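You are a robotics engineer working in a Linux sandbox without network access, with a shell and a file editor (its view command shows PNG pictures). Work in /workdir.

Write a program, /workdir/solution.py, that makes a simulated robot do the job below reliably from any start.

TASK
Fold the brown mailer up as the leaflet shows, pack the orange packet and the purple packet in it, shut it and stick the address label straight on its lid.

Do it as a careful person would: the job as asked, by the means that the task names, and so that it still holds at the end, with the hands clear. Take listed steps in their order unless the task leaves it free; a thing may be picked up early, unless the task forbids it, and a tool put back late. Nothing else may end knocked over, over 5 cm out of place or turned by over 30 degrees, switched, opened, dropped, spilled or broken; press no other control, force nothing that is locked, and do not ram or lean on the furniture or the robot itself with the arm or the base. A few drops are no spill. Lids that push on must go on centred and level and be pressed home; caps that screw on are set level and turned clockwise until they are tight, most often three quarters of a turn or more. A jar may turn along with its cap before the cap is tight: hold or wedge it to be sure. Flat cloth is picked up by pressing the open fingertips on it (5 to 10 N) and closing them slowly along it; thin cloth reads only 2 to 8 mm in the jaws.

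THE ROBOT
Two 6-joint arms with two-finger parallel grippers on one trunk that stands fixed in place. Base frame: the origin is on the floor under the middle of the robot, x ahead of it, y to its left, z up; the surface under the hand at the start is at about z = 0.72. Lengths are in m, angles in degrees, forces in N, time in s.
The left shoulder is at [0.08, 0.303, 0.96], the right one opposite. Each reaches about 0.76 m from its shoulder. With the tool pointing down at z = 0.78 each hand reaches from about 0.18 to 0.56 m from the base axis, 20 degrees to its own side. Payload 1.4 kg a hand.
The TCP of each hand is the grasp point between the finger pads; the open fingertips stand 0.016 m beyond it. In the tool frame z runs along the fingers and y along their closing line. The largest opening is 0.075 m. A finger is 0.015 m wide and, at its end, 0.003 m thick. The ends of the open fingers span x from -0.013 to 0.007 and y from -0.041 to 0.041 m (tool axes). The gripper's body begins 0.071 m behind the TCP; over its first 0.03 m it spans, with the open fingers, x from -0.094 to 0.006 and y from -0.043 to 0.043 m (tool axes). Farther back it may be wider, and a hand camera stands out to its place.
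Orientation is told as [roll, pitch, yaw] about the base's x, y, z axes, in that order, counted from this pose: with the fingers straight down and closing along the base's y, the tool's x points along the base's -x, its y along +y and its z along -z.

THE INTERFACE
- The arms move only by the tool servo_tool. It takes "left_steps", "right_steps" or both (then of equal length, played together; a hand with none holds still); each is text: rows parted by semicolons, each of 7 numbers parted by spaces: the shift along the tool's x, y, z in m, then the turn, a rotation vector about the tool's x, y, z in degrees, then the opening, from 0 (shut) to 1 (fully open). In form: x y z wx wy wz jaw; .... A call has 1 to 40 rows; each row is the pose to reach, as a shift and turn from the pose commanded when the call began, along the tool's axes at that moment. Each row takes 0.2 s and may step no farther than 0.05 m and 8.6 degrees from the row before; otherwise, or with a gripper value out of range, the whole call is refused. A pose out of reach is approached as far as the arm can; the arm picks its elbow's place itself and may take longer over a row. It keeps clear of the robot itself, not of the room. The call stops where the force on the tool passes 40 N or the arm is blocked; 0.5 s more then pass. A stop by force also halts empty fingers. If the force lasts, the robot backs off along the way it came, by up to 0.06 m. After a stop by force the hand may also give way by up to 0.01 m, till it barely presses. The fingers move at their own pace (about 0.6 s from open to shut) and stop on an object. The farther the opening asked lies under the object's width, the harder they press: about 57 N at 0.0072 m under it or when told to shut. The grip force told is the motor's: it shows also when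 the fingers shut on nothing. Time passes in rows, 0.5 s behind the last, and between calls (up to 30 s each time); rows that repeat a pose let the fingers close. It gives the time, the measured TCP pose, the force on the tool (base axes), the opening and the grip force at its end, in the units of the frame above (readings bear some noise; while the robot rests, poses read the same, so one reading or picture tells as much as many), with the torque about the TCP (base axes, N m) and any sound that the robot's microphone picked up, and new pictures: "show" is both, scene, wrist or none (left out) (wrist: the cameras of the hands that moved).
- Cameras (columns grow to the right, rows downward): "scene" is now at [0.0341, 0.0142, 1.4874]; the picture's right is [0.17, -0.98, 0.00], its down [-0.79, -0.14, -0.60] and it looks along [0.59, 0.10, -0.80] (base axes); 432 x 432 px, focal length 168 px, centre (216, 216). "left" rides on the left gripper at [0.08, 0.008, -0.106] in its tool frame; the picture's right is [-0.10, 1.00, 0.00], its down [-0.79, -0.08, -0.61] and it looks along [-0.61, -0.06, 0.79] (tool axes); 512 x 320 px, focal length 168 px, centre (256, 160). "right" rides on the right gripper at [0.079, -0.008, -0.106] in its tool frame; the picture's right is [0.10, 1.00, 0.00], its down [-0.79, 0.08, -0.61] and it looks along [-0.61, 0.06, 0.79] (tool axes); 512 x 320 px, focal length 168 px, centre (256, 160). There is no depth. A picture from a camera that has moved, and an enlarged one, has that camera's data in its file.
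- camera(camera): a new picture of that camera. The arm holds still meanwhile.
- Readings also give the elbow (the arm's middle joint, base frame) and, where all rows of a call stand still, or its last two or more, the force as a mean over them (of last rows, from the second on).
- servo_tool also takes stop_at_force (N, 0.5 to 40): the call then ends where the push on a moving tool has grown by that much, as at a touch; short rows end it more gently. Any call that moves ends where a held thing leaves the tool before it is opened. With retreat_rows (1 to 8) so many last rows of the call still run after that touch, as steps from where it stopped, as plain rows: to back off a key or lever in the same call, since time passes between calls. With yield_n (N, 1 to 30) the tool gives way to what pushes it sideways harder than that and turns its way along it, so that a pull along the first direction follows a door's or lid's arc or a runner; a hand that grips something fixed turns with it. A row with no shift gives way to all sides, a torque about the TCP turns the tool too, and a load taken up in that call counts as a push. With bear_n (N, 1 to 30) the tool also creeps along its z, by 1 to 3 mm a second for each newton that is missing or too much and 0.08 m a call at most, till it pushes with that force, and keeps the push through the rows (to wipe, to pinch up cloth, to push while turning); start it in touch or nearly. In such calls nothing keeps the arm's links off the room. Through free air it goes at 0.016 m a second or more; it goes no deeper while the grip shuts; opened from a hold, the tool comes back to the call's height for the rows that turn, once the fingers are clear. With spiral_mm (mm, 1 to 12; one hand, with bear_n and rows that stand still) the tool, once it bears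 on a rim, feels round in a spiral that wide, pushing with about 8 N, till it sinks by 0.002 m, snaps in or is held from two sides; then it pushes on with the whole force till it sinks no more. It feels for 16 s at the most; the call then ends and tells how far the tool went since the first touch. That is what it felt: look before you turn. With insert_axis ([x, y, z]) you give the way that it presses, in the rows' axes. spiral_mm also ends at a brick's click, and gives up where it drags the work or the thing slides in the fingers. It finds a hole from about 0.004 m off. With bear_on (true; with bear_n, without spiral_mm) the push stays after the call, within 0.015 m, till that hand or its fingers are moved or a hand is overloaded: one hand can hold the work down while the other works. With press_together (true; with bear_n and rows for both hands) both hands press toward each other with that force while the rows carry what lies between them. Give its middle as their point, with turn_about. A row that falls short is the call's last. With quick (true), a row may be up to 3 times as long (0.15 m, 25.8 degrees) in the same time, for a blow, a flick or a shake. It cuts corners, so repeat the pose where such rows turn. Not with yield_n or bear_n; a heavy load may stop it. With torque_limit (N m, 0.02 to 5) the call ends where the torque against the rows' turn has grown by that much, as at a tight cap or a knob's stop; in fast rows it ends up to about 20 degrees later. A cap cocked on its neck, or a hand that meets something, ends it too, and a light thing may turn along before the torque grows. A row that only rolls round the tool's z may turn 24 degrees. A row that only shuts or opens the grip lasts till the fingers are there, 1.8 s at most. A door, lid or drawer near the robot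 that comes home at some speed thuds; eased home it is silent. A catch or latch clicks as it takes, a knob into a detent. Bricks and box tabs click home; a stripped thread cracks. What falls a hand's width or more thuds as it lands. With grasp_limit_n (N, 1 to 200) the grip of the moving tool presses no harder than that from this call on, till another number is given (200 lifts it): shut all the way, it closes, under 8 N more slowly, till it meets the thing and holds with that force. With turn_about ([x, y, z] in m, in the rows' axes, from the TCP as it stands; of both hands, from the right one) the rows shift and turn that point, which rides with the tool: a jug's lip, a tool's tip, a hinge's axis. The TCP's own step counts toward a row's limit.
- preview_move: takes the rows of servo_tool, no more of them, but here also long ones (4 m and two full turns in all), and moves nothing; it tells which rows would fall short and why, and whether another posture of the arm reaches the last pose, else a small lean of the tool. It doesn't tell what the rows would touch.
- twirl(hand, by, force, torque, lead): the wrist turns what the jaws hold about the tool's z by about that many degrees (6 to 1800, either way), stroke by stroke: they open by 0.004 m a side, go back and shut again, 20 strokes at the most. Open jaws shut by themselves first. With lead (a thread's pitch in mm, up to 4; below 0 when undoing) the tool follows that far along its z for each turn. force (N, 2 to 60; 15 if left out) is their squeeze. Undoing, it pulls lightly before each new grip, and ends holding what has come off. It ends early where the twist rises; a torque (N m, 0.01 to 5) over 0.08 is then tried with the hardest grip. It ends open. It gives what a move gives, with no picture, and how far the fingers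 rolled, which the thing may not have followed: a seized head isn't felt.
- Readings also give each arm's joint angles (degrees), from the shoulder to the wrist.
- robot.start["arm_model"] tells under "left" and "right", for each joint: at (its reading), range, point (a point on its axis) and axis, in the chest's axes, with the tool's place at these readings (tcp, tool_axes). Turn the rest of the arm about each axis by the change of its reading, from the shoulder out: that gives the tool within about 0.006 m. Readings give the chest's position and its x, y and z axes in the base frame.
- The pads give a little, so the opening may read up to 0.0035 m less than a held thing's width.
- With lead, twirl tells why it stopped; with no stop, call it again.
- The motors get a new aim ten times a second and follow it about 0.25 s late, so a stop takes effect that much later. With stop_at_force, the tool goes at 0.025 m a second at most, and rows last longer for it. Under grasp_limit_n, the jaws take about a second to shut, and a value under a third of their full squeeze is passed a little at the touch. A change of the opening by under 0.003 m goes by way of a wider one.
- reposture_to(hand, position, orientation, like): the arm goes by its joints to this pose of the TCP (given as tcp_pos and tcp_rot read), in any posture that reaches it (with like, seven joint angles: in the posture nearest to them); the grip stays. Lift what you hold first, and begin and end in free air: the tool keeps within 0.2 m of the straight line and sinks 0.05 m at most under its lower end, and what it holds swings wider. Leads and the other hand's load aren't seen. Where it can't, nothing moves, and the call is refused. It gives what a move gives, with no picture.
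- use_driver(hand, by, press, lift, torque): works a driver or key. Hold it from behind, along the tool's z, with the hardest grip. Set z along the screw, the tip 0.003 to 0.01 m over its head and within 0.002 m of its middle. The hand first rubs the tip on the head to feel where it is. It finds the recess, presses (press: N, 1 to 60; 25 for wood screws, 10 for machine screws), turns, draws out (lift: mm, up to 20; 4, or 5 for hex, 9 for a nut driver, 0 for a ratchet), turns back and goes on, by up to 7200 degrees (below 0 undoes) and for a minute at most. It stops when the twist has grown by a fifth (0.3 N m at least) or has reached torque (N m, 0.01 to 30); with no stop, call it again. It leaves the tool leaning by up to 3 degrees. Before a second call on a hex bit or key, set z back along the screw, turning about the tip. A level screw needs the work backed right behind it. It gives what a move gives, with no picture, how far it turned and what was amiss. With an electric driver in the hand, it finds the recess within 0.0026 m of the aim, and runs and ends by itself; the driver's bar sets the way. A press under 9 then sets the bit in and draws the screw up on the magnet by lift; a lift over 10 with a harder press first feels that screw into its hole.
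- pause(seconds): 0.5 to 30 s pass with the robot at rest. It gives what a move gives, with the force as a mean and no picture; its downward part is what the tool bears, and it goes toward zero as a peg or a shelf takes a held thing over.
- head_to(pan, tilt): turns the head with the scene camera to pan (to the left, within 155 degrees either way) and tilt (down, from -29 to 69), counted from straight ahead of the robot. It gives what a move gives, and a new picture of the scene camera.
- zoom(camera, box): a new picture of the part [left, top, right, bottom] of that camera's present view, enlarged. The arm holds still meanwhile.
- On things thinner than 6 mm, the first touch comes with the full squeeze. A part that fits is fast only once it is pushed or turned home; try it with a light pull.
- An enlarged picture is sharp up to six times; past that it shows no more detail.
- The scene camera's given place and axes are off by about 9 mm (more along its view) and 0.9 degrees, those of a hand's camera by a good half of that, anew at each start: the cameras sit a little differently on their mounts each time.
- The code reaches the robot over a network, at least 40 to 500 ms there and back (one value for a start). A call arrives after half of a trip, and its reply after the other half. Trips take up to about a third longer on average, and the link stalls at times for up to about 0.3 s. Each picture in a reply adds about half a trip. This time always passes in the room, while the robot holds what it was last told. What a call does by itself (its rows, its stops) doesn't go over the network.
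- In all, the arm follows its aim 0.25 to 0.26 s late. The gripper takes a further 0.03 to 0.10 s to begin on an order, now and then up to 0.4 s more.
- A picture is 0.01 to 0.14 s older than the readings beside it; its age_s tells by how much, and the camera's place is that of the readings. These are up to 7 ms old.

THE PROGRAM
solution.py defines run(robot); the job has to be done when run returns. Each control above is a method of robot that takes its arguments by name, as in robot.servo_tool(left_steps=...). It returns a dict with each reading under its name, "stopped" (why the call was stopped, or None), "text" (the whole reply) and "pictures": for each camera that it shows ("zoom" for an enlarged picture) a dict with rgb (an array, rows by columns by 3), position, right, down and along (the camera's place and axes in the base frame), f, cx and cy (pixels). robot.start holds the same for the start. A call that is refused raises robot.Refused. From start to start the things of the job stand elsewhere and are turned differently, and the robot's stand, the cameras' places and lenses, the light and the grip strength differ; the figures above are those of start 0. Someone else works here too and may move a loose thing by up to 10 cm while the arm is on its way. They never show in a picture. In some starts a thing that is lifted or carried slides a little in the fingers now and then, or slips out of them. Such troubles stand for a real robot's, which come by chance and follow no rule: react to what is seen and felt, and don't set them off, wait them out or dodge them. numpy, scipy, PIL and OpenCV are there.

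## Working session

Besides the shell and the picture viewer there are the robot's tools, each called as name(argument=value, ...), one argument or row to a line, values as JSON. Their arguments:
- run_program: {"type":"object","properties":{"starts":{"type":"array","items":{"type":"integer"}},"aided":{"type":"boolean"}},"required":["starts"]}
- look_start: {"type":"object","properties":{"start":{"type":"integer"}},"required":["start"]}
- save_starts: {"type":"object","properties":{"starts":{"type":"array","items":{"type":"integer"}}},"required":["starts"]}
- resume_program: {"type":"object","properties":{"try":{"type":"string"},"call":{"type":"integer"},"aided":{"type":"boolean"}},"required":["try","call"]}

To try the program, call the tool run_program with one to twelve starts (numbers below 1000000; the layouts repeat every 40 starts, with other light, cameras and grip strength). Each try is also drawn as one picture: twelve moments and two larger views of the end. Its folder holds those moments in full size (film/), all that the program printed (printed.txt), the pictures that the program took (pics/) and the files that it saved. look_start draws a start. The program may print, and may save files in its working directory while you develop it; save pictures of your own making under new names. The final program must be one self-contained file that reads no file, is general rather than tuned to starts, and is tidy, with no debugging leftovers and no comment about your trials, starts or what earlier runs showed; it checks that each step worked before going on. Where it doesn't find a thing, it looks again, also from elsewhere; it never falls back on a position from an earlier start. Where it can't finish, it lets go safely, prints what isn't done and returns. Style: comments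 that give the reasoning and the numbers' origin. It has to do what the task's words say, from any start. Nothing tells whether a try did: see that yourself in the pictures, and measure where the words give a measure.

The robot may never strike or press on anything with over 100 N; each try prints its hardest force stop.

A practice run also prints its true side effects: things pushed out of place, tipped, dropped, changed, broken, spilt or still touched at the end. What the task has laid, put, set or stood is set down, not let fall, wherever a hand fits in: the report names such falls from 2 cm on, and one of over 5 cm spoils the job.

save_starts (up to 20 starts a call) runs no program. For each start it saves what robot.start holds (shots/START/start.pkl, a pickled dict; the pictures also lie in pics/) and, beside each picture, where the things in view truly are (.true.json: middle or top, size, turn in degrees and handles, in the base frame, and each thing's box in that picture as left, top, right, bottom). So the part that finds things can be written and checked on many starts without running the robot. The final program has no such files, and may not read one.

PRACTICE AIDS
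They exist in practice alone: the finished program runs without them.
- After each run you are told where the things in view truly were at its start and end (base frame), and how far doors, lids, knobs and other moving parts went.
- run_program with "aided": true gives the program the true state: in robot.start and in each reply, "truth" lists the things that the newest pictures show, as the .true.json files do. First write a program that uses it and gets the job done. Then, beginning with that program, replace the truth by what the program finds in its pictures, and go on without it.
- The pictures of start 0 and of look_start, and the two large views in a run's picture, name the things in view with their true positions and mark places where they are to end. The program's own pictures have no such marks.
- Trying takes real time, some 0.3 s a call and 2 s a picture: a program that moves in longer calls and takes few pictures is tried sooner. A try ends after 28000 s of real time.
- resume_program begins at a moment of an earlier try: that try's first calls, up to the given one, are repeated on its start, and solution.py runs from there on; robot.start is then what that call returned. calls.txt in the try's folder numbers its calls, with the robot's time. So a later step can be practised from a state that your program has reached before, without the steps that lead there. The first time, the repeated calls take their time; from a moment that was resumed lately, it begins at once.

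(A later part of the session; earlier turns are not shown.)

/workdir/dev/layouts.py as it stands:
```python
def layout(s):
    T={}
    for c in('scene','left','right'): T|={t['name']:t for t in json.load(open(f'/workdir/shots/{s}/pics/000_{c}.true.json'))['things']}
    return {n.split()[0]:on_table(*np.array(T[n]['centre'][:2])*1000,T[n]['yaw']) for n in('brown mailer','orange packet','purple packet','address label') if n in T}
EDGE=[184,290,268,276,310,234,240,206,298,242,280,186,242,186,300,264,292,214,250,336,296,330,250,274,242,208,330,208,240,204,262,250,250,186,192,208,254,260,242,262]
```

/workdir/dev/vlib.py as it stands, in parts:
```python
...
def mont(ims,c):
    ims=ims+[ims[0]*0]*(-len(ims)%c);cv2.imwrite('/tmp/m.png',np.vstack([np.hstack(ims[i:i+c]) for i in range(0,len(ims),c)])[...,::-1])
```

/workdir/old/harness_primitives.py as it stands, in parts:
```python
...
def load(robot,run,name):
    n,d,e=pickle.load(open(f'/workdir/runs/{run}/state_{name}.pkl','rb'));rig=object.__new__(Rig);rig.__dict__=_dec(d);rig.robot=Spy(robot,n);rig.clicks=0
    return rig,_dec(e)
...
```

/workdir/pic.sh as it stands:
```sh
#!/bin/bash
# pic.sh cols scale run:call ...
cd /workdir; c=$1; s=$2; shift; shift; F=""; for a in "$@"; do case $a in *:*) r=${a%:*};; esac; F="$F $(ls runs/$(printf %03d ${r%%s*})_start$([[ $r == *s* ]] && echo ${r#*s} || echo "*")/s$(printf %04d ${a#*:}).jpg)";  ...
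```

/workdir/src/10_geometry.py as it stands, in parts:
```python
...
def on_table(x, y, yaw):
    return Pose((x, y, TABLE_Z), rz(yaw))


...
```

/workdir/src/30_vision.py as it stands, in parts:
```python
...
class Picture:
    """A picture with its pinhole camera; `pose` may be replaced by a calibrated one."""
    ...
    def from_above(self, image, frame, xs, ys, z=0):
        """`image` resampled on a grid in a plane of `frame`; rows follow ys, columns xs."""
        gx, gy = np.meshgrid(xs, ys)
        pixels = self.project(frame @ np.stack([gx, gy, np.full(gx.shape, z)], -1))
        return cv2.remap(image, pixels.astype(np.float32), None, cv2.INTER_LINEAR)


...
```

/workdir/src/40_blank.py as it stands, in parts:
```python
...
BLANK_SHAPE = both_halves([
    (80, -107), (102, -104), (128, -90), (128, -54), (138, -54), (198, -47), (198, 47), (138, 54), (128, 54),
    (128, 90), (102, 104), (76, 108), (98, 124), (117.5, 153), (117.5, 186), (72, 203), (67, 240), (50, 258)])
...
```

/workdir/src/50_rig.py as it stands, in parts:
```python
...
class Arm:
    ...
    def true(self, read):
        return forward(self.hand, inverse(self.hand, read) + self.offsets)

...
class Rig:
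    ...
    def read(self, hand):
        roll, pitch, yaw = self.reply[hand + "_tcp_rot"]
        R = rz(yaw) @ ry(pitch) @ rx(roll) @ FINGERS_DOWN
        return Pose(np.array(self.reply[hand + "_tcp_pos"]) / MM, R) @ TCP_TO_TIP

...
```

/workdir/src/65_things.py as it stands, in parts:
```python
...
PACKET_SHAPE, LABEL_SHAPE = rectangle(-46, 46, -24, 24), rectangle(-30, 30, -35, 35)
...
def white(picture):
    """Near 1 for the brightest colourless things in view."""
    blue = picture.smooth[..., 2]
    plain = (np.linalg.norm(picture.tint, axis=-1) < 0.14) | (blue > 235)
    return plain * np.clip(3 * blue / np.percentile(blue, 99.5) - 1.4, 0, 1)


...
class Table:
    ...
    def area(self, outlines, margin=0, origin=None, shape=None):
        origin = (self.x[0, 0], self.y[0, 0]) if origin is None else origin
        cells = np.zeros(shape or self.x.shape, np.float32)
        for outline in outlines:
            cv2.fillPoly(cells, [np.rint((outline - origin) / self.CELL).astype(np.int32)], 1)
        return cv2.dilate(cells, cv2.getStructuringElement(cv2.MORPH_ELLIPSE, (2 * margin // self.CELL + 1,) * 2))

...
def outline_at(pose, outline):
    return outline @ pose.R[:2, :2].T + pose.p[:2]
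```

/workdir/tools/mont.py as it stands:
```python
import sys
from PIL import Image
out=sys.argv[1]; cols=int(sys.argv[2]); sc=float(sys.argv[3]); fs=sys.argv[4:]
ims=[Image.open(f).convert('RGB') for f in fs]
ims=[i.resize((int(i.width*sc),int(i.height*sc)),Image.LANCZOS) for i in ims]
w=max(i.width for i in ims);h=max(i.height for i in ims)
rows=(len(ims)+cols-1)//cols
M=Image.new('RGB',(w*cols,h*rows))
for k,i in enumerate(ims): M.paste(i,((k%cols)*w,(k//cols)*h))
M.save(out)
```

View /workdir/runs/102_start2/film.png

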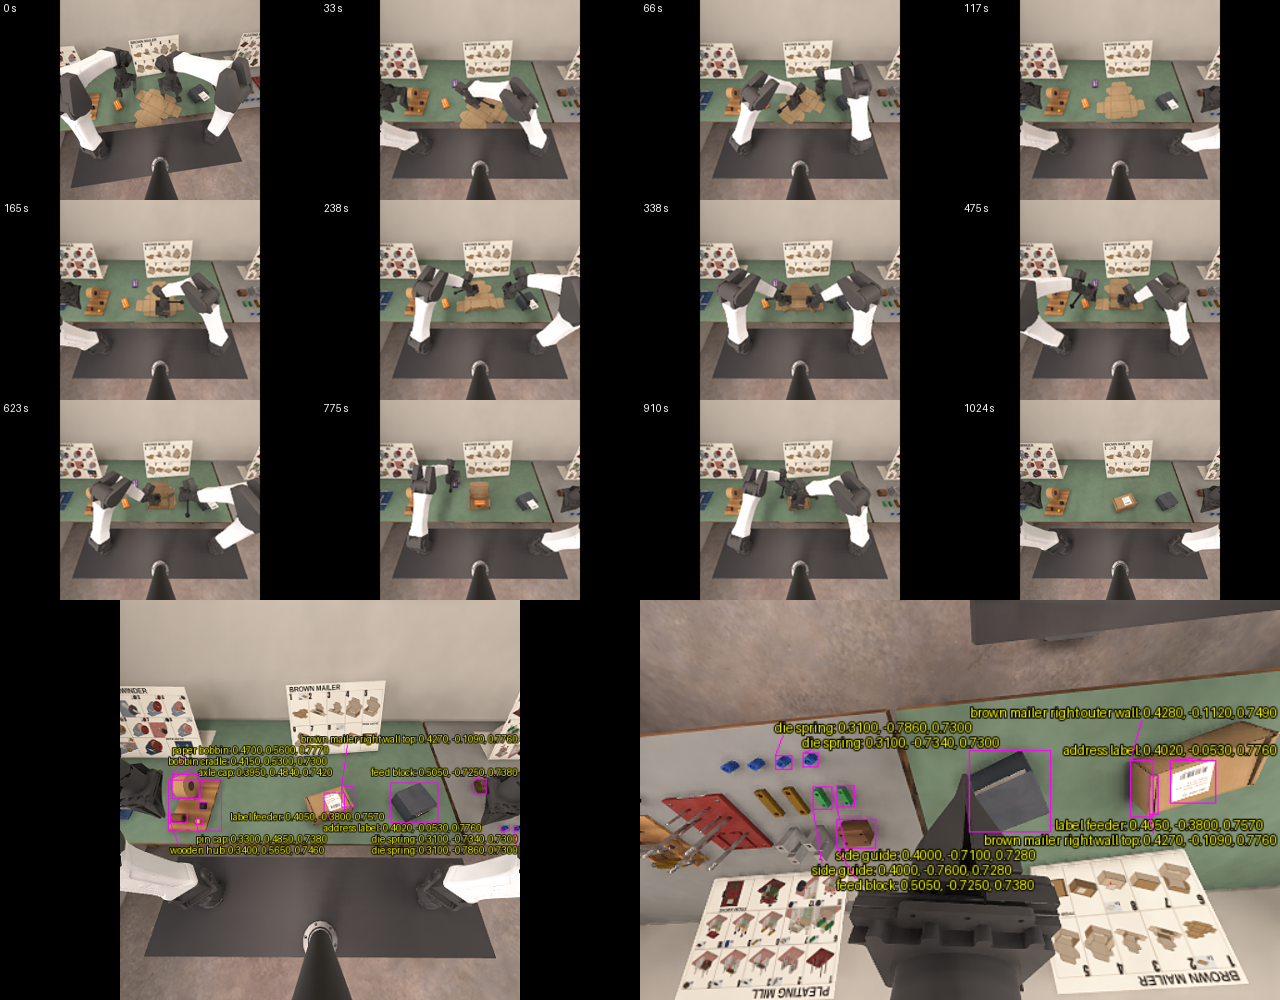

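```bash
cd /workdir && for s in 2 9; do echo "#### $s"; sed 's/  */ /g; s/\[ /[/g' runs/102_start$s/log.txt | cut -c1-200 | grep -v "has_moved:4 d\[.\{5,8\}\]$\|hold_down:15 d\[.\{5,8\}\]$\|has_moved:4$\|hold_down:15$" ; done; ./pic.sh 3 0.9 102s21:98 109 102s17:97 102s4:144 116 102s19:130
```

```text
#### 2
== 0 find the things call 0 t0 
#31 find orange packet [389 298] 27 c0.93 n2 d[-9 8 2]
#33 find purple packet [599 245] 7 c0.96 n2 d[11 -9 2]
== 1 lay the mailer ready call 34 t41 box [379 -32] 56
#44 lay_ready:17 d[-1 0 0]
#54 lay_ready:17 d[-1 -1 0]
#64 lay_ready:17 mv[-2 -2 -1] d[0 -1 0]
#75 lay_ready:17 d[1 0 0]
#86 lay_ready:17 d[1 -1 0]
== 2 raise the front wall call 88 t132 box [374 9] -89
#95 raise_front_wall:6 d[0 -1 0] F=6.
#102 raise_front_wall:6 mv[-0 5 1] d[0 0 -1] F=13.
#109 raise_front_wall:6 mv[0 3 1] d[1 0 0] F=20.
#123 raise_front_wall:11 mv[4 6 4] d[1 -1 -1] F=83.
#135 raise_front_wall:11 d[1 -1 0] F=90. Lfe=-27. Rfe=-27.
== 3 lift the back wall call 136 t234 box [389 4] -83
 ! limit 144 break_back_crease:12 right 23 of 34
#149 break_back_crease:17 d[0 -1 -1] B=23
== 4 raise the back wall call 149 t263 box [389 5] -83
#160 raise_back_wall:9 d[1 -1 0] B=79
 ! limit 161 push_back_wall:4 right 1 of 13
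 ! limit 168 push_back_wall:8 right 1 of 22
#169 raise_back_wall:14 d[1 -1 0] B=87 Lbe=-9. Rbe=-10.
== 5 square the mailer up call 171 t331 box [388 4] -83
#182 square_up:14 mv[3 5 4] d[1 -1 0]
== 6 turn the right ears in call 182 t346 box [385 12] -89
#184 has_moved:4 d[1 -1 0] B=85.
#187 hold_down:15 mv[2 2 -0] d[1 0 0] Lbe=0/-10
#206 turn_ears:9 d[1 0 0] F=83. B=75. Rfe=91. Rbe=87.
== 7 turn the left ears in call 206 t409 box [388 9] -89
#212 hold_down:15 mv[-2 3 -0] d[0 0 -1] Lbe=-8
#231 turn_ears:9 Lfe=94. Lbe=87.
== 8 raise the left wall call 231 t475 box [392 13] -89
#244 raise_side:9 d[1 0 0] Lo=46 Lt=37 Li=1/4
== 9 roll the left wall over call 244 t508 box [393 13] -89
#252 right_walls:25 d[2 -1 0] F=91. B=88.
#267 roll_side:5 mv[-4 1 -0] d[2 0 0] Lo=89. Lt=58 Li=56/104
 ! 269 press_wall_top:4 heard: click, click
#271 roll_side:10 d[1 0 0] Lfe=89 Lt=82 Li=98.
== 10 raise the right wall call 271 t575 box [394 18] -89
#274 has_moved:4 d[1 0 -1] Lt=82.
#290 raise_side:9 d[1 -1 -1] Ro=46 Rt=35 Ri=3.
== 11 roll the right wall over call 290 t619 box [397 16] -89
#305 roll_side:5 mv[3 1 0] d[1 -1 0] Ro=90. Rt=81 Ri=26/104
 ! 307 press_wall_top:4 heard: click, click
#309 roll_side:10 d[1 -1 0] Ri=98/87
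== 12 square the tray up call 309 t667 box [399 12] -89
== 13 fold the right wing call 309 t667 box [399 12] -89
#312 has_moved:4 d[1 -1 0] Rt=82/93
#322 fold_wing:5 d[1 0 0] Rw=95
== 14 fold the left wing call 323 t703 box [399 12] -89
#325 has_moved:4 d[1 0 0] Rw=95.
#335 fold_wing:5 d[1 -1 0] Lw=96
== 15 pack the orange packet call 336 t735 box [399 12] -89
#341 match pack:12 [388 304] 27 c0.89
#350 pack:18 mv[-1 -6 1] d[1 0 0] Lw=96.
#351 match is_packed:3 [392 8] -88 c0.56
== 16 pack the purple packet call 351 t768 box [394 13] -88
#356 match pack:12 [600 249] 6 c0.94
#365 pack:18 d[1 -1 0]
#366 match is_packed:3 [390 6] -88 c0.86
== 17 shut the lid call 366 t799 box [394 12] -88
#379 shut_mailer:12 d[3 -2 0] MIS=0.058 Lid=30. Tk=40
#380 has_moved:4 mv[-2 1 -1] d[0 -1 -1]
#403 shut_mailer:18 d[3 -5 -6] MIS=0.017 Tk=64
#404 has_moved:4 mv[-3 4 6]
#422 shut_mailer:21 d[1 9 -1] MIS=0.018 Lid=84/92 Tk=98
#423 has_moved:4 mv[1 -9 1] d[1 0 0]
== 18 stick the label on call 424 t923 box [391 16] -82
#429 find label [362 -393] 115 c0.97 n4 d[-3 -1 -1]
#430 stick_label:7 d[1 -1 0] Lid=92 Tk=86
#439 square_up:14 mv[-1 1 -3] d[0 -1 0]
#444 find label [362 -393] 115 c0.97 n4 d[-3 -1 -1]
 ! limit 451 stick_label:12 right 1 of 22
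#452 match see_label:3 [419 -40] -68 c0.89 d[-1 0 -1] tilt19
#453 stick_label:17 d[0 -1 0] Tk=86.
#464 stick_label:20 mv[2 -9 -1] d[0 -1 0]
#465 match see_label:3 [395 -47] -68 c0.97 d[-1 -2 -1] tilt2
== 19 END call 473 t1024 box [393 -28] -68
label [19.2 -3.1] 1.0 {'name': 'address label', 'centre': [0.402, -0.053, 0.776], 'size': [0.06, 0.07, 0.0], 'yaw': -68.0, 'tilt': 3, 'foot_top_z': [0.774, 0.778]} {'Rfe': 89.4, 'Rt': 92.4}
#### 9
== 0 find the things call 0 t0 
#31 find orange packet [346 353] 151 c0.95 n2 d[10 7 1]
#33 find purple packet [501 419] -1 c0.96 n2 d[14 0 2]
== 1 lay the mailer ready call 34 t48 box [519 118] 67
#43 lay_ready:17 mv[-0 3 -1] d[-1 1 0]
#55 lay_ready:17 mv[2 -1 2] d[-1 1 0] MIS=0.005
#66 lay_ready:17 d[-1 1 -1]
#77 lay_ready:17 mv[-2 -1 -1] d[-1 -1 -1]
#92 lay_ready:17 mv[3 -2 1] d[-1 -1 0]
== 2 raise the front wall call 94 t165 box [384 69] -91
#101 raise_front_wall:6 d[-1 -1 0] F=8.
#108 raise_front_wall:6 mv[1 4 1] d[-1 -1 -1] F=18.
#122 raise_front_wall:11 mv[4 5 4] d[-1 0 -1] F=84. Lfe=-5. Rfe=-5.
#133 raise_front_wall:11 d[0 -1 -1] F=91. Lfe=-30. Rfe=-30.
== 3 lift the back wall call 134 t266 box [394 64] -86
 ! limit 142 break_back_crease:12 right 23 of 33
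#149 break_back_crease:17 mv[2 11 -1] d[0 17 0] tilt19 MIS=0.028 F=109/86 B=-27 Lid=33 Tk=-7
#157 square_up:14 mv[2 -12 1] d[-1 0 -1] F=85. B=20 Lid=-2 Tk=-1
#159 has_moved:4 d[-1 0 -1] B=20.
#164 hold_down:15 mv[2 19 0] d[1 14 0] tilt19 MIS=0.024 F=107/86 B=-22/18 Lid=24/0 Lfe=-21 Lo=5/3 Rfe=-34/-29 Rbe=-10
 ! limit 167 break_back_crease:12 right 25 of 33
 ! limit 168 break_back_crease:13 right 2 of 4
#172 break_back_crease:17 mv[-3 -5 -1] d[-2 11 0] tilt15 MIS=0.015 F=100/82 Tk=-6 Lo=0. Rbe=-0.
#174 has_moved:4 d[0 11 0] tilt15 MIS=0.016
#177 hold_down:15 d[0 12 0] tilt15 MIS=0.016 Tk=-0
 ! limit 180 break_back_crease:12 right 23 of 33
#185 break_back_crease:17 d[-1 0 0] F=90. B=34 Lid=-1 Tk=-7 Lfe=-29. Rfe=-24.
== 4 raise the back wall call 185 t402 box [382 68] -91
#190 hold_down:15 d[-1 0 -1] Tk=-1
#196 raise_back_wall:9 d[-1 0 -1] B=80
#205 raise_back_wall:14 d[0 -1 -1] B=86 Lbe=-7. Rbe=-8.
== 5 square the mailer up call 207 t475 box [381 68] -91
== 6 turn the right ears in call 207 t475 box [381 68] -91
#209 has_moved:4 d[0 -1 -1] B=86.
#212 hold_down:15 mv[3 4 -0] d[0 -1 0] Lbe=-0/-8
#232 turn_ears:9 F=85. B=78. Rfe=91. Rbe=85.
== 7 turn the left ears in call 232 t543 box [386 64] -91
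#238 hold_down:15 d[-1 -1 0] Lbe=-7
#257 turn_ears:9 d[-1 -1 0] B=72. Lfe=95. Lbe=86.
== 8 raise the left wall call 257 t615 box [390 66] -92
#286 raise_side:9 mv[-2 2 -0] d[0 -1 -1] Lo=46 Lt=38
== 9 roll the left wall over call 286 t698 box [392 68] -92
#294 right_walls:25 mv[6 8 -7] d[-1 -1 0] F=92. B=87. Lw=14
#298 right_walls:25 d[-1 -1 0]
#313 roll_side:5 mv[-5 0 -0] d[0 -1 0] Lbe=85/89 Lo=89. Lt=63 Li=50/103
 ! 315 press_wall_top:4 heard: click, click
#317 roll_side:10 Lfe=89. Lbe=89. Lt=82 Li=98/87
== 10 raise the right wall call 317 t780 box [401 67] -100
#320 has_moved:4 d[0 -1 0] Lw=14. Lt=82/93
#323 hold_down:15 Lw=7/15
#340 raise_side:9 mv[2 2 0] d[-1 -1 0] Ro=48 Rt=39
== 11 roll the right wall over call 340 t841 box [404 64] -99
#355 roll_side:5 mv[2 1 0] d[-1 -1 0] Lw=11 Rbe=84/90 Ro=87/90 Rt=75 Ri=113/109
#373 roll_side:5 d[-1 -1 -1] Rt=84 Ri=25/104
 ! 375 press_wall_top:4 heard: click, click
#377 roll_side:10 d[0 -1 -1] Rbe=89. Ri=98/87
== 12 square the tray up call 377 t942 box [405 58] -99
#389 square_up:14 mv[-1 5 -2] d[0 -1 0] Rt=82/93
== 13 fold the right wing call 389 t963 box [397 56] -94
#394 hold_down:15 d[0 -1 0] Lw=0
#402 fold_wing:5 d[0 -1 0] Rw=89
== 14 fold the left wing call 403 t1000 box [398 56] -94
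#405 has_moved:4 d[-1 -1 0] Rw=89/92
#408 hold_down:15 d[0 -1 0] Lw=14
#416 fold_wing:5 d[0 -1 0] Lw=93
== 15 pack the orange packet call 417 t1036 box [398 56] -94
#422 match pack:12 [344 356] -29 c0.87
#431 pack:18 mv[0 -8 0] d[-1 0 -1]
#432 match is_packed:3 [393 55] 81 c0.56
== 16 pack the purple packet call 432 t1071 box [390 56] -94
#437 match pack:12 [501 422] -2 c0.94
#446 pack:18 d[-1 0 -1] Lw=93.
#447 match is_packed:3 [387 54] -94 c0.88
== 17 shut the lid call 447 t1106 box [390 56] -94
#460 shut_mailer:12 d[2 -4 0] MIS=0.051 Lid=31. Tk=37
#461 has_moved:4 mv[-3 3 -1] d[-1 -1 0]
#484 shut_mailer:18 d[1 -4 -6] MIS=0.015 Tk=67
#485 has_moved:4 mv[-3 3 5] d[-2 -1 -1]
#506 shut_mailer:21 d[1 9 -1] MIS=0.015 Lid=94. Tk=84
#507 has_moved:4 mv[-1 -9 0] d[0 0 -1]
== 18 stick the label on call 508 t1247 box [387 63] -89
#513 find label [421 -277] 79 c0.95 n4 d[-1 -3 -1]
#514 stick_label:7 d[0 0 -1]
#526 square_up:14 mv[1 3 -3] d[-2 -1 -1]
#531 find label [421 -277] 79 c0.95 n4 d[-1 -3 -1]
#538 match see_label:3 [416 -40] -65 c0.80 d[-2 -2 -1] tilt24
#539 stick_label:17 d[-2 -1 -1] Tk=86.
#552 stick_label:20 mv[128 -312 -21] d[-171 179 -69] tilt46 F=88.
#553 match see_label:3 [194 -318] -59 c0.26 d[-110 104 -40] tilt46
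EXC Failed('the label is not on the lid') ['stick_label:raise Failed("the label is not on the li']
```

View /tmp/m.png

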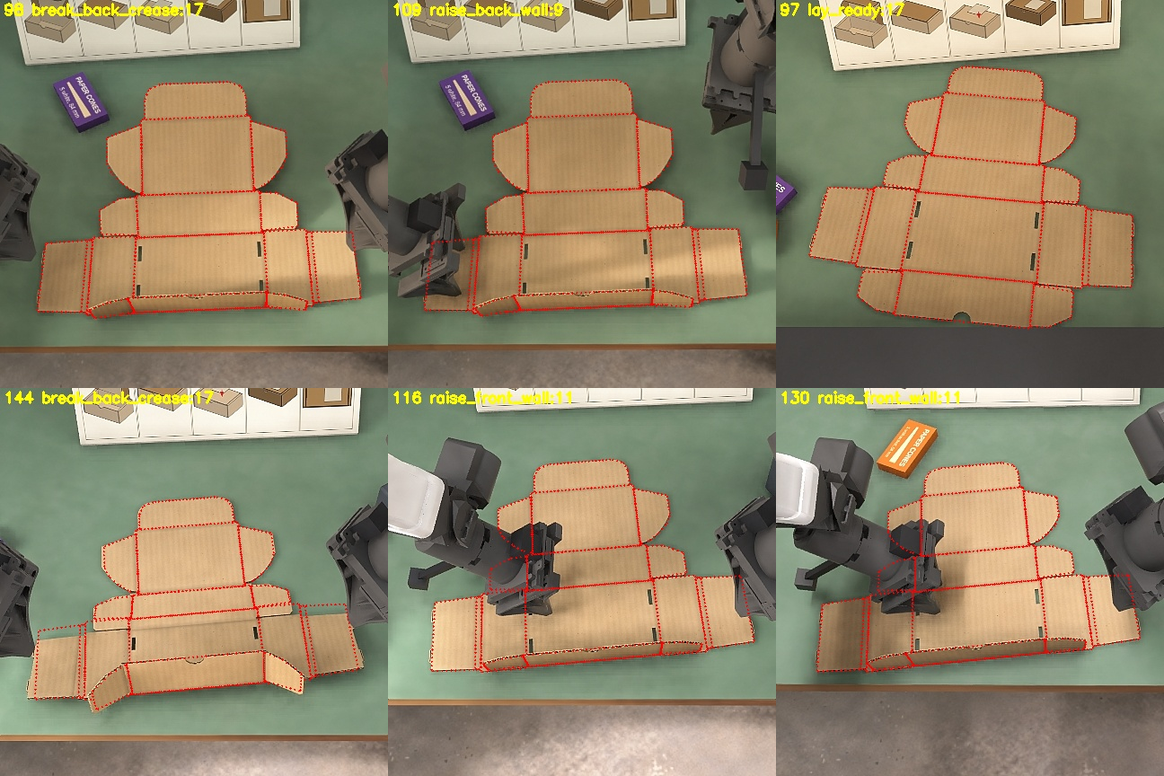

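```bash
cd /workdir && cat dev/layouts.py dev/vlib.py dev/lib.py | head -70; ls shots/17 shots/17/pics; python3 - <<'E'
import json,glob
names=set()
for f in glob.glob('shots/*/pics/*.true.json'):
    d=json.load(open(f)); d=d if isinstance(d,list) else d.get('things',d)
    for t in d: names.add(t['name'])
print(sorted(n for n in names if 'mailer' not in n))
E
```

```text
def layout(s):
    T={}
    for c in('scene','left','right'): T|={t['name']:t for t in json.load(open(f'/workdir/shots/{s}/pics/000_{c}.true.json'))['things']}
    return {n.split()[0]:on_table(*np.array(T[n]['centre'][:2])*1000,T[n]['yaw']) for n in('brown mailer','orange packet','purple packet','address label') if n in T}
EDGE=[184,290,268,276,310,234,240,206,298,242,280,186,242,186,300,264,292,214,250,336,296,330,250,274,242,208,330,208,240,204,262,250,250,186,192,208,254,260,242,262]
exec(open('/workdir/dev/lib.py').read())
def loadpic(f):
    tag,cam,rgb,p,R,ff,c,T,bp,bR=pickle.load(open(f,'rb'))[:10]
    P=Picture(dict(rgb=rgb,right=R[:,0],down=R[:,1],along=R[:,2],position=p*MM,f=ff,cx=c[0]+.5,cy=c[1]+.5));return P,T,Pose(bp,bR)
LONG={'front':'front wall','back':'back wall','lid':'lid','tuck':'tuck flap'}
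AB={'front':'F','back':'B','lid':'Lid','tuck':'Tk'}
for _s in HANDS:
    for _k,_n,_a in(('front ear','front ear','fe'),('back ear','back ear','be'),('outer','outer wall','o'),('top','wall top','t'),('inner','inner wall','i'),('wing','lid wing','w')): LONG[f'{_s} {_k}']=f'{_s} {_n}';AB[f'{_s} {_k}']=_s[0].upper()+_a
def draw(P,state,tag=''):
    im=P.rgb.astype('u1').copy();S=Shape(state);pts=S.rim();v=~S.hides(pts,P.pose.p)
    for q in P.project(pts[v]): cv2.circle(im,tuple(np.rint(q*16).astype(int)),12,(255,0,0),-1,shift=4)
    cv2.putText(im,tag,(4,16),0,.55,(255,255,0),2);return im
def mont(ims,c):
    ims=ims+[ims[0]*0]*(-len(ims)%c);cv2.imwrite('/tmp/m.png',np.vstack([np.hstack(ims[i:i+c]) for i in range(0,len(ims),c)])[...,::-1])
import glob,pickle,json,sys,time
for _f in sorted(glob.glob('/workdir/src/*.py')): exec(compile(open(_f).read(),_f,'exec'))
np.set_printoptions(precision=1,suppress=True,linewidth=170)
shots/17:
pics
start.pkl

shots/17/pics:
000_left.json
000_left.png
000_left.true.json
000_right.json
000_right.png
000_right.true.json
000_scene.json
000_scene.png
000_scene.true.json
['address label', 'axle cap', 'bobbin cradle', 'die spring', 'feed block', 'label feeder', 'orange packet', 'paper bobbin', 'pin cap', 'pressure bar', 'purple packet', 'side guide', 'slotted cheek', 'wooden hub']
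```

View /workdir/runs/102_start17/film.png

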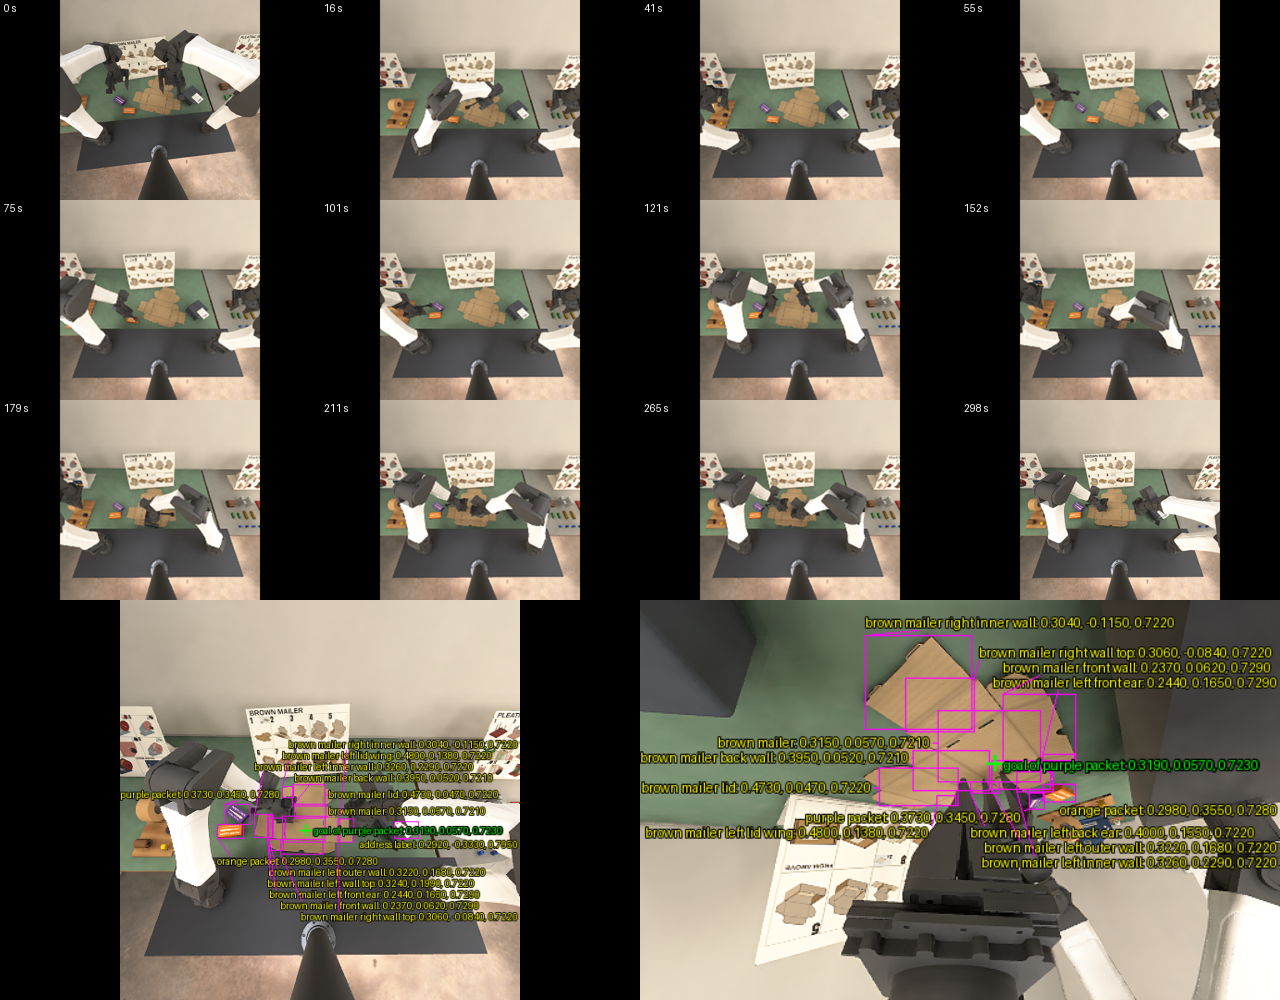

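```bash
cd /workdir && cat > dev/st.py <<'E'
exec(open('/workdir/dev/vlib.py').read())
def _dec(o):
    if isinstance(o,tuple) and len(o)==3 and isinstance(o[0],str) and o[0]=='@':
        x=object.__new__(globals()[o[1]]);x.__dict__=_dec(o[2]);return x
    if isinstance(o,dict): return {k:_dec(v) for k,v in o.items()}
    if isinstance(o,(list,tuple)): return type(o)(map(_dec,o))
    return o
def state(run,i): return _dec(pickle.load(open(f'/workdir/runs/{run}/state_{i}.pkl','rb'))[1])
E
cat > /tmp/a.py <<'E'
exec(open('/workdir/dev/st.py').read())
ims=[]
for s in (2,4,9,17,19,21):
    b=state(f'102_start{s}',1);t=b.table
    im=np.dstack([t.taken*200,t.area([outline_at(b.box,BLANK_SHAPE)])*120+(t.x<t.edge)*60,t.area([outline_at(p,PACKET_SHAPE) for p in b.packets.values()])*255]).astype('u1')
    im=cv2.resize(np.ascontiguousarray(im.transpose(1,0,2)[::-1,::-1]),None,fx=1.6,fy=1.6,interpolation=0);cv2.putText(im,f'{s} e{t.edge:.0f}',(4,250),0,.5,(255,255,0));ims.append(im)
    print(s,t.edge,[(int(y),int(t.x[0][np.argmax((t.taken[np.argmin(abs(t.y[:,0]-y))]>0)&(t.x[0]>t.edge+330))])) for y in range(-300,400,50)])
mont(ims,3)
E
python3 /tmp/a.py
```

```text
2 237.5 [(-300, 825), (-250, 720), (-200, 710), (-150, 705), (-100, 700), (-50, 700), (0, 690), (50, 685), (100, 680), (150, 715), (200, 60), (250, 60), (300, 60), (350, 60)]
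4 297.5 [(-300, 630), (-250, 630), (-200, 630), (-150, 775), (-100, 775), (-50, 770), (0, 770), (50, 765), (100, 765), (150, 760), (200, 755), (250, 790), (300, 60), (350, 60)]
9 237.5 [(-300, 570), (-250, 745), (-200, 710), (-150, 710), (-100, 705), (-50, 710), (0, 715), (50, 715), (100, 715), (150, 715), (200, 830), (250, 60), (300, 60), (350, 60)]
17 192.5 [(-300, 860), (-250, 855), (-200, 855), (-150, 850), (-100, 610), (-50, 620), (0, 610), (50, 585), (100, 580), (150, 575), (200, 565), (250, 560), (300, 570), (350, 710)]
19 337.5 [(-300, 60), (-250, 60), (-200, 60), (-150, 60), (-100, 805), (-50, 805), (0, 800), (50, 800), (100, 800), (150, 800), (200, 795), (250, 795), (300, 795), (350, 60)]
21 302.5 [(-300, 60), (-250, 60), (-200, 60), (-150, 60), (-100, 60), (-50, 780), (0, 780), (50, 775), (100, 775), (150, 770), (200, 765), (250, 760), (300, 755), (350, 800)]
```

View /tmp/m.png

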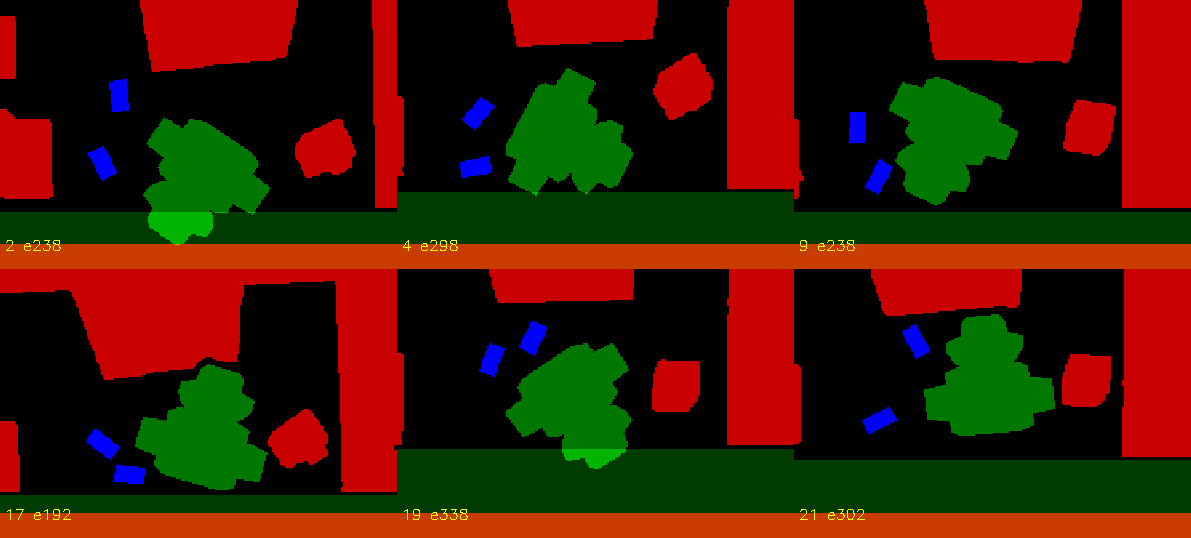

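```bash
cd /workdir && cat > /tmp/a.py <<'E'
exec(open('/workdir/dev/st.py').read());exec(open('/workdir/dev/layouts.py').read())
ims=[];out=[]
for s in range(40):
    st=pickle.load(open(f'shots/{s}/start.pkl','rb'));P=Picture(st['pictures']['scene'])
    xs=np.arange(100,900,4);ys=np.arange(-500,500,4)
    w=P.from_above(white(P).astype('f4'),on_table(0,0,0),xs,ys)>0.5
    w=cv2.morphologyEx(w.astype('u1'),cv2.MORPH_CLOSE,np.ones((9,9)))
    n,lab,stats,_=cv2.connectedComponentsWithStats(w)
    big=np.isin(lab,[i for i in range(1,n) if stats[i,4]>700 and stats[i,0]+stats[i,2]>180 and 20<stats[i,1]+stats[i,3]/2<230])
    rows=big.any(1);L=layout(s)
    if rows.any(): out.append((int(np.percentile(xs[big[rows].argmax(1)],30)),s,EDGE[s],int(ys[rows].min()),int(ys[rows].max()),np.rint(L['brown'].p[:2]),round(L['brown'].yaw),np.rint(L['address'].p[:2]) if 'address' in L else None))
    else: out.append((999,s,EDGE[s]))
for o in sorted(out,key=lambda o:o[0]): print(*o)
E
python3 /tmp/a.py
```

```text
506 38 242 -500 280 [428.  94.] -116 [ 471. -259.]
508 9 242 -500 -76 [529. 116.] 66 [ 429. -280.]
528 36 254 -500 436 [390. 114.] -97 [ 570. -181.]
555 11 186 -500 248 [381. 195.] -105 [ 343. -269.]
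568 4 310 -500 276 [482. 138.] 153 [ 551. -284.]
583 10 280 -500 -248 [441.  53.] 97 [ 399. -322.]
593 19 336 -500 -188 [528.  90.] 123 [ 464. -233.]
595 26 330 -500 424 [487.  90.] 57 [ 558. -204.]
600 21 330 -500 -312 [485.   9.] -85 [ 463. -273.]
600 33 186 -480 496 [ 355. -185.] 34 [ 360. -419.]
616 17 214 -500 364 [335. -21.] -108 [ 292. -333.]
620 25 208 -500 268 [375. -19.] -14 [ 332. -317.]
624 5 234 -500 -260 [425.  38.] -88 [ 346. -329.]
632 7 206 -408 496 [349. -99.] -102 [ 411. -373.]
640 13 186 -500 336 [344. -10.] -70 [ 508. -332.]
644 0 184 -500 496 [425. 105.] -138 [ 372. -267.]
644 6 240 -500 160 [409.  51.] 177 [ 495. -254.]
664 16 292 -500 248 [436.  38.] -109 [ 491. -339.]
664 28 240 -68 444 [392.  26.] -84 [ 443. -290.]
668 31 250 -460 496 [ 432. -136.] -20 [ 468. -475.]
672 29 204 -192 316 [331. -37.] -89 [ 391. -297.]
676 32 250 -280 496 [ 435. -135.] -41 [ 379. -369.]
676 34 192 -500 216 [456.   7.] 66 [ 462. -234.]
680 27 208 -500 336 [343.  47.] -159 [ 371. -349.]
688 35 208 -340 60 [282. -69.] -97 [ 402. -418.]
696 23 274 -212 280 [433.   9.] 106 [ 406. -289.]
708 18 250 -500 340 [363. -38.] -59 [ 343. -341.]
708 24 242 -236 248 [433. -56.] 10 [ 338. -422.]
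720 2 268 -500 156 [384. -38.] 55 [ 361. -400.]
720 37 260 -276 496 [382. -53.] -100 [ 448. -366.]
724 12 242 -500 220 [454. -31.] 33 [ 440. -312.]
724 39 262 -280 204 [503.  14.] 150 [ 548. -329.]
728 15 264 -184 308 [384.  36.] -71 [ 383. -289.]
730 14 300 -500 192 [465.  26.] -77 [ 515. -308.]
732 8 298 -172 292 [436.  87.] -118 [ 558. -336.]
740 1 290 -196 196 [414. -24.] -91 [ 459. -368.]
744 30 262 -500 152 [374.  39.] -118 [ 570. -250.]
764 20 296 -248 196 [439.  -9.] -97 [ 555. -336.]
999 3 276
999 22 250
```

```bash
cd /workdir && cat > /tmp/a.py <<'E'
exec(open('/workdir/dev/st.py').read());exec(open('/workdir/dev/layouts.py').read())
ims=[]
for s in (0,7,11,13,17,25,27,29,33,34,35,5):
    st=pickle.load(open(f'shots/{s}/start.pkl','rb'));P=Picture(st['pictures']['scene'])
    xs=np.arange(60,810,3);ys=np.arange(-500,500,3)
    im=np.ascontiguousarray(P.from_above(P.rgb,on_table(0,0,0),xs,ys).astype('u1').transpose(1,0,2)[::-1,::-1])
    for x in (200,600,640): cv2.line(im,(0,(810-x)//3),(400,(810-x)//3),(255,0,0))
    cv2.putText(im,str(s),(4,20),0,.6,(255,255,0),2);ims.append(im)
mont(ims,4)
E
python3 /tmp/a.py
```

```text
(no output)
```

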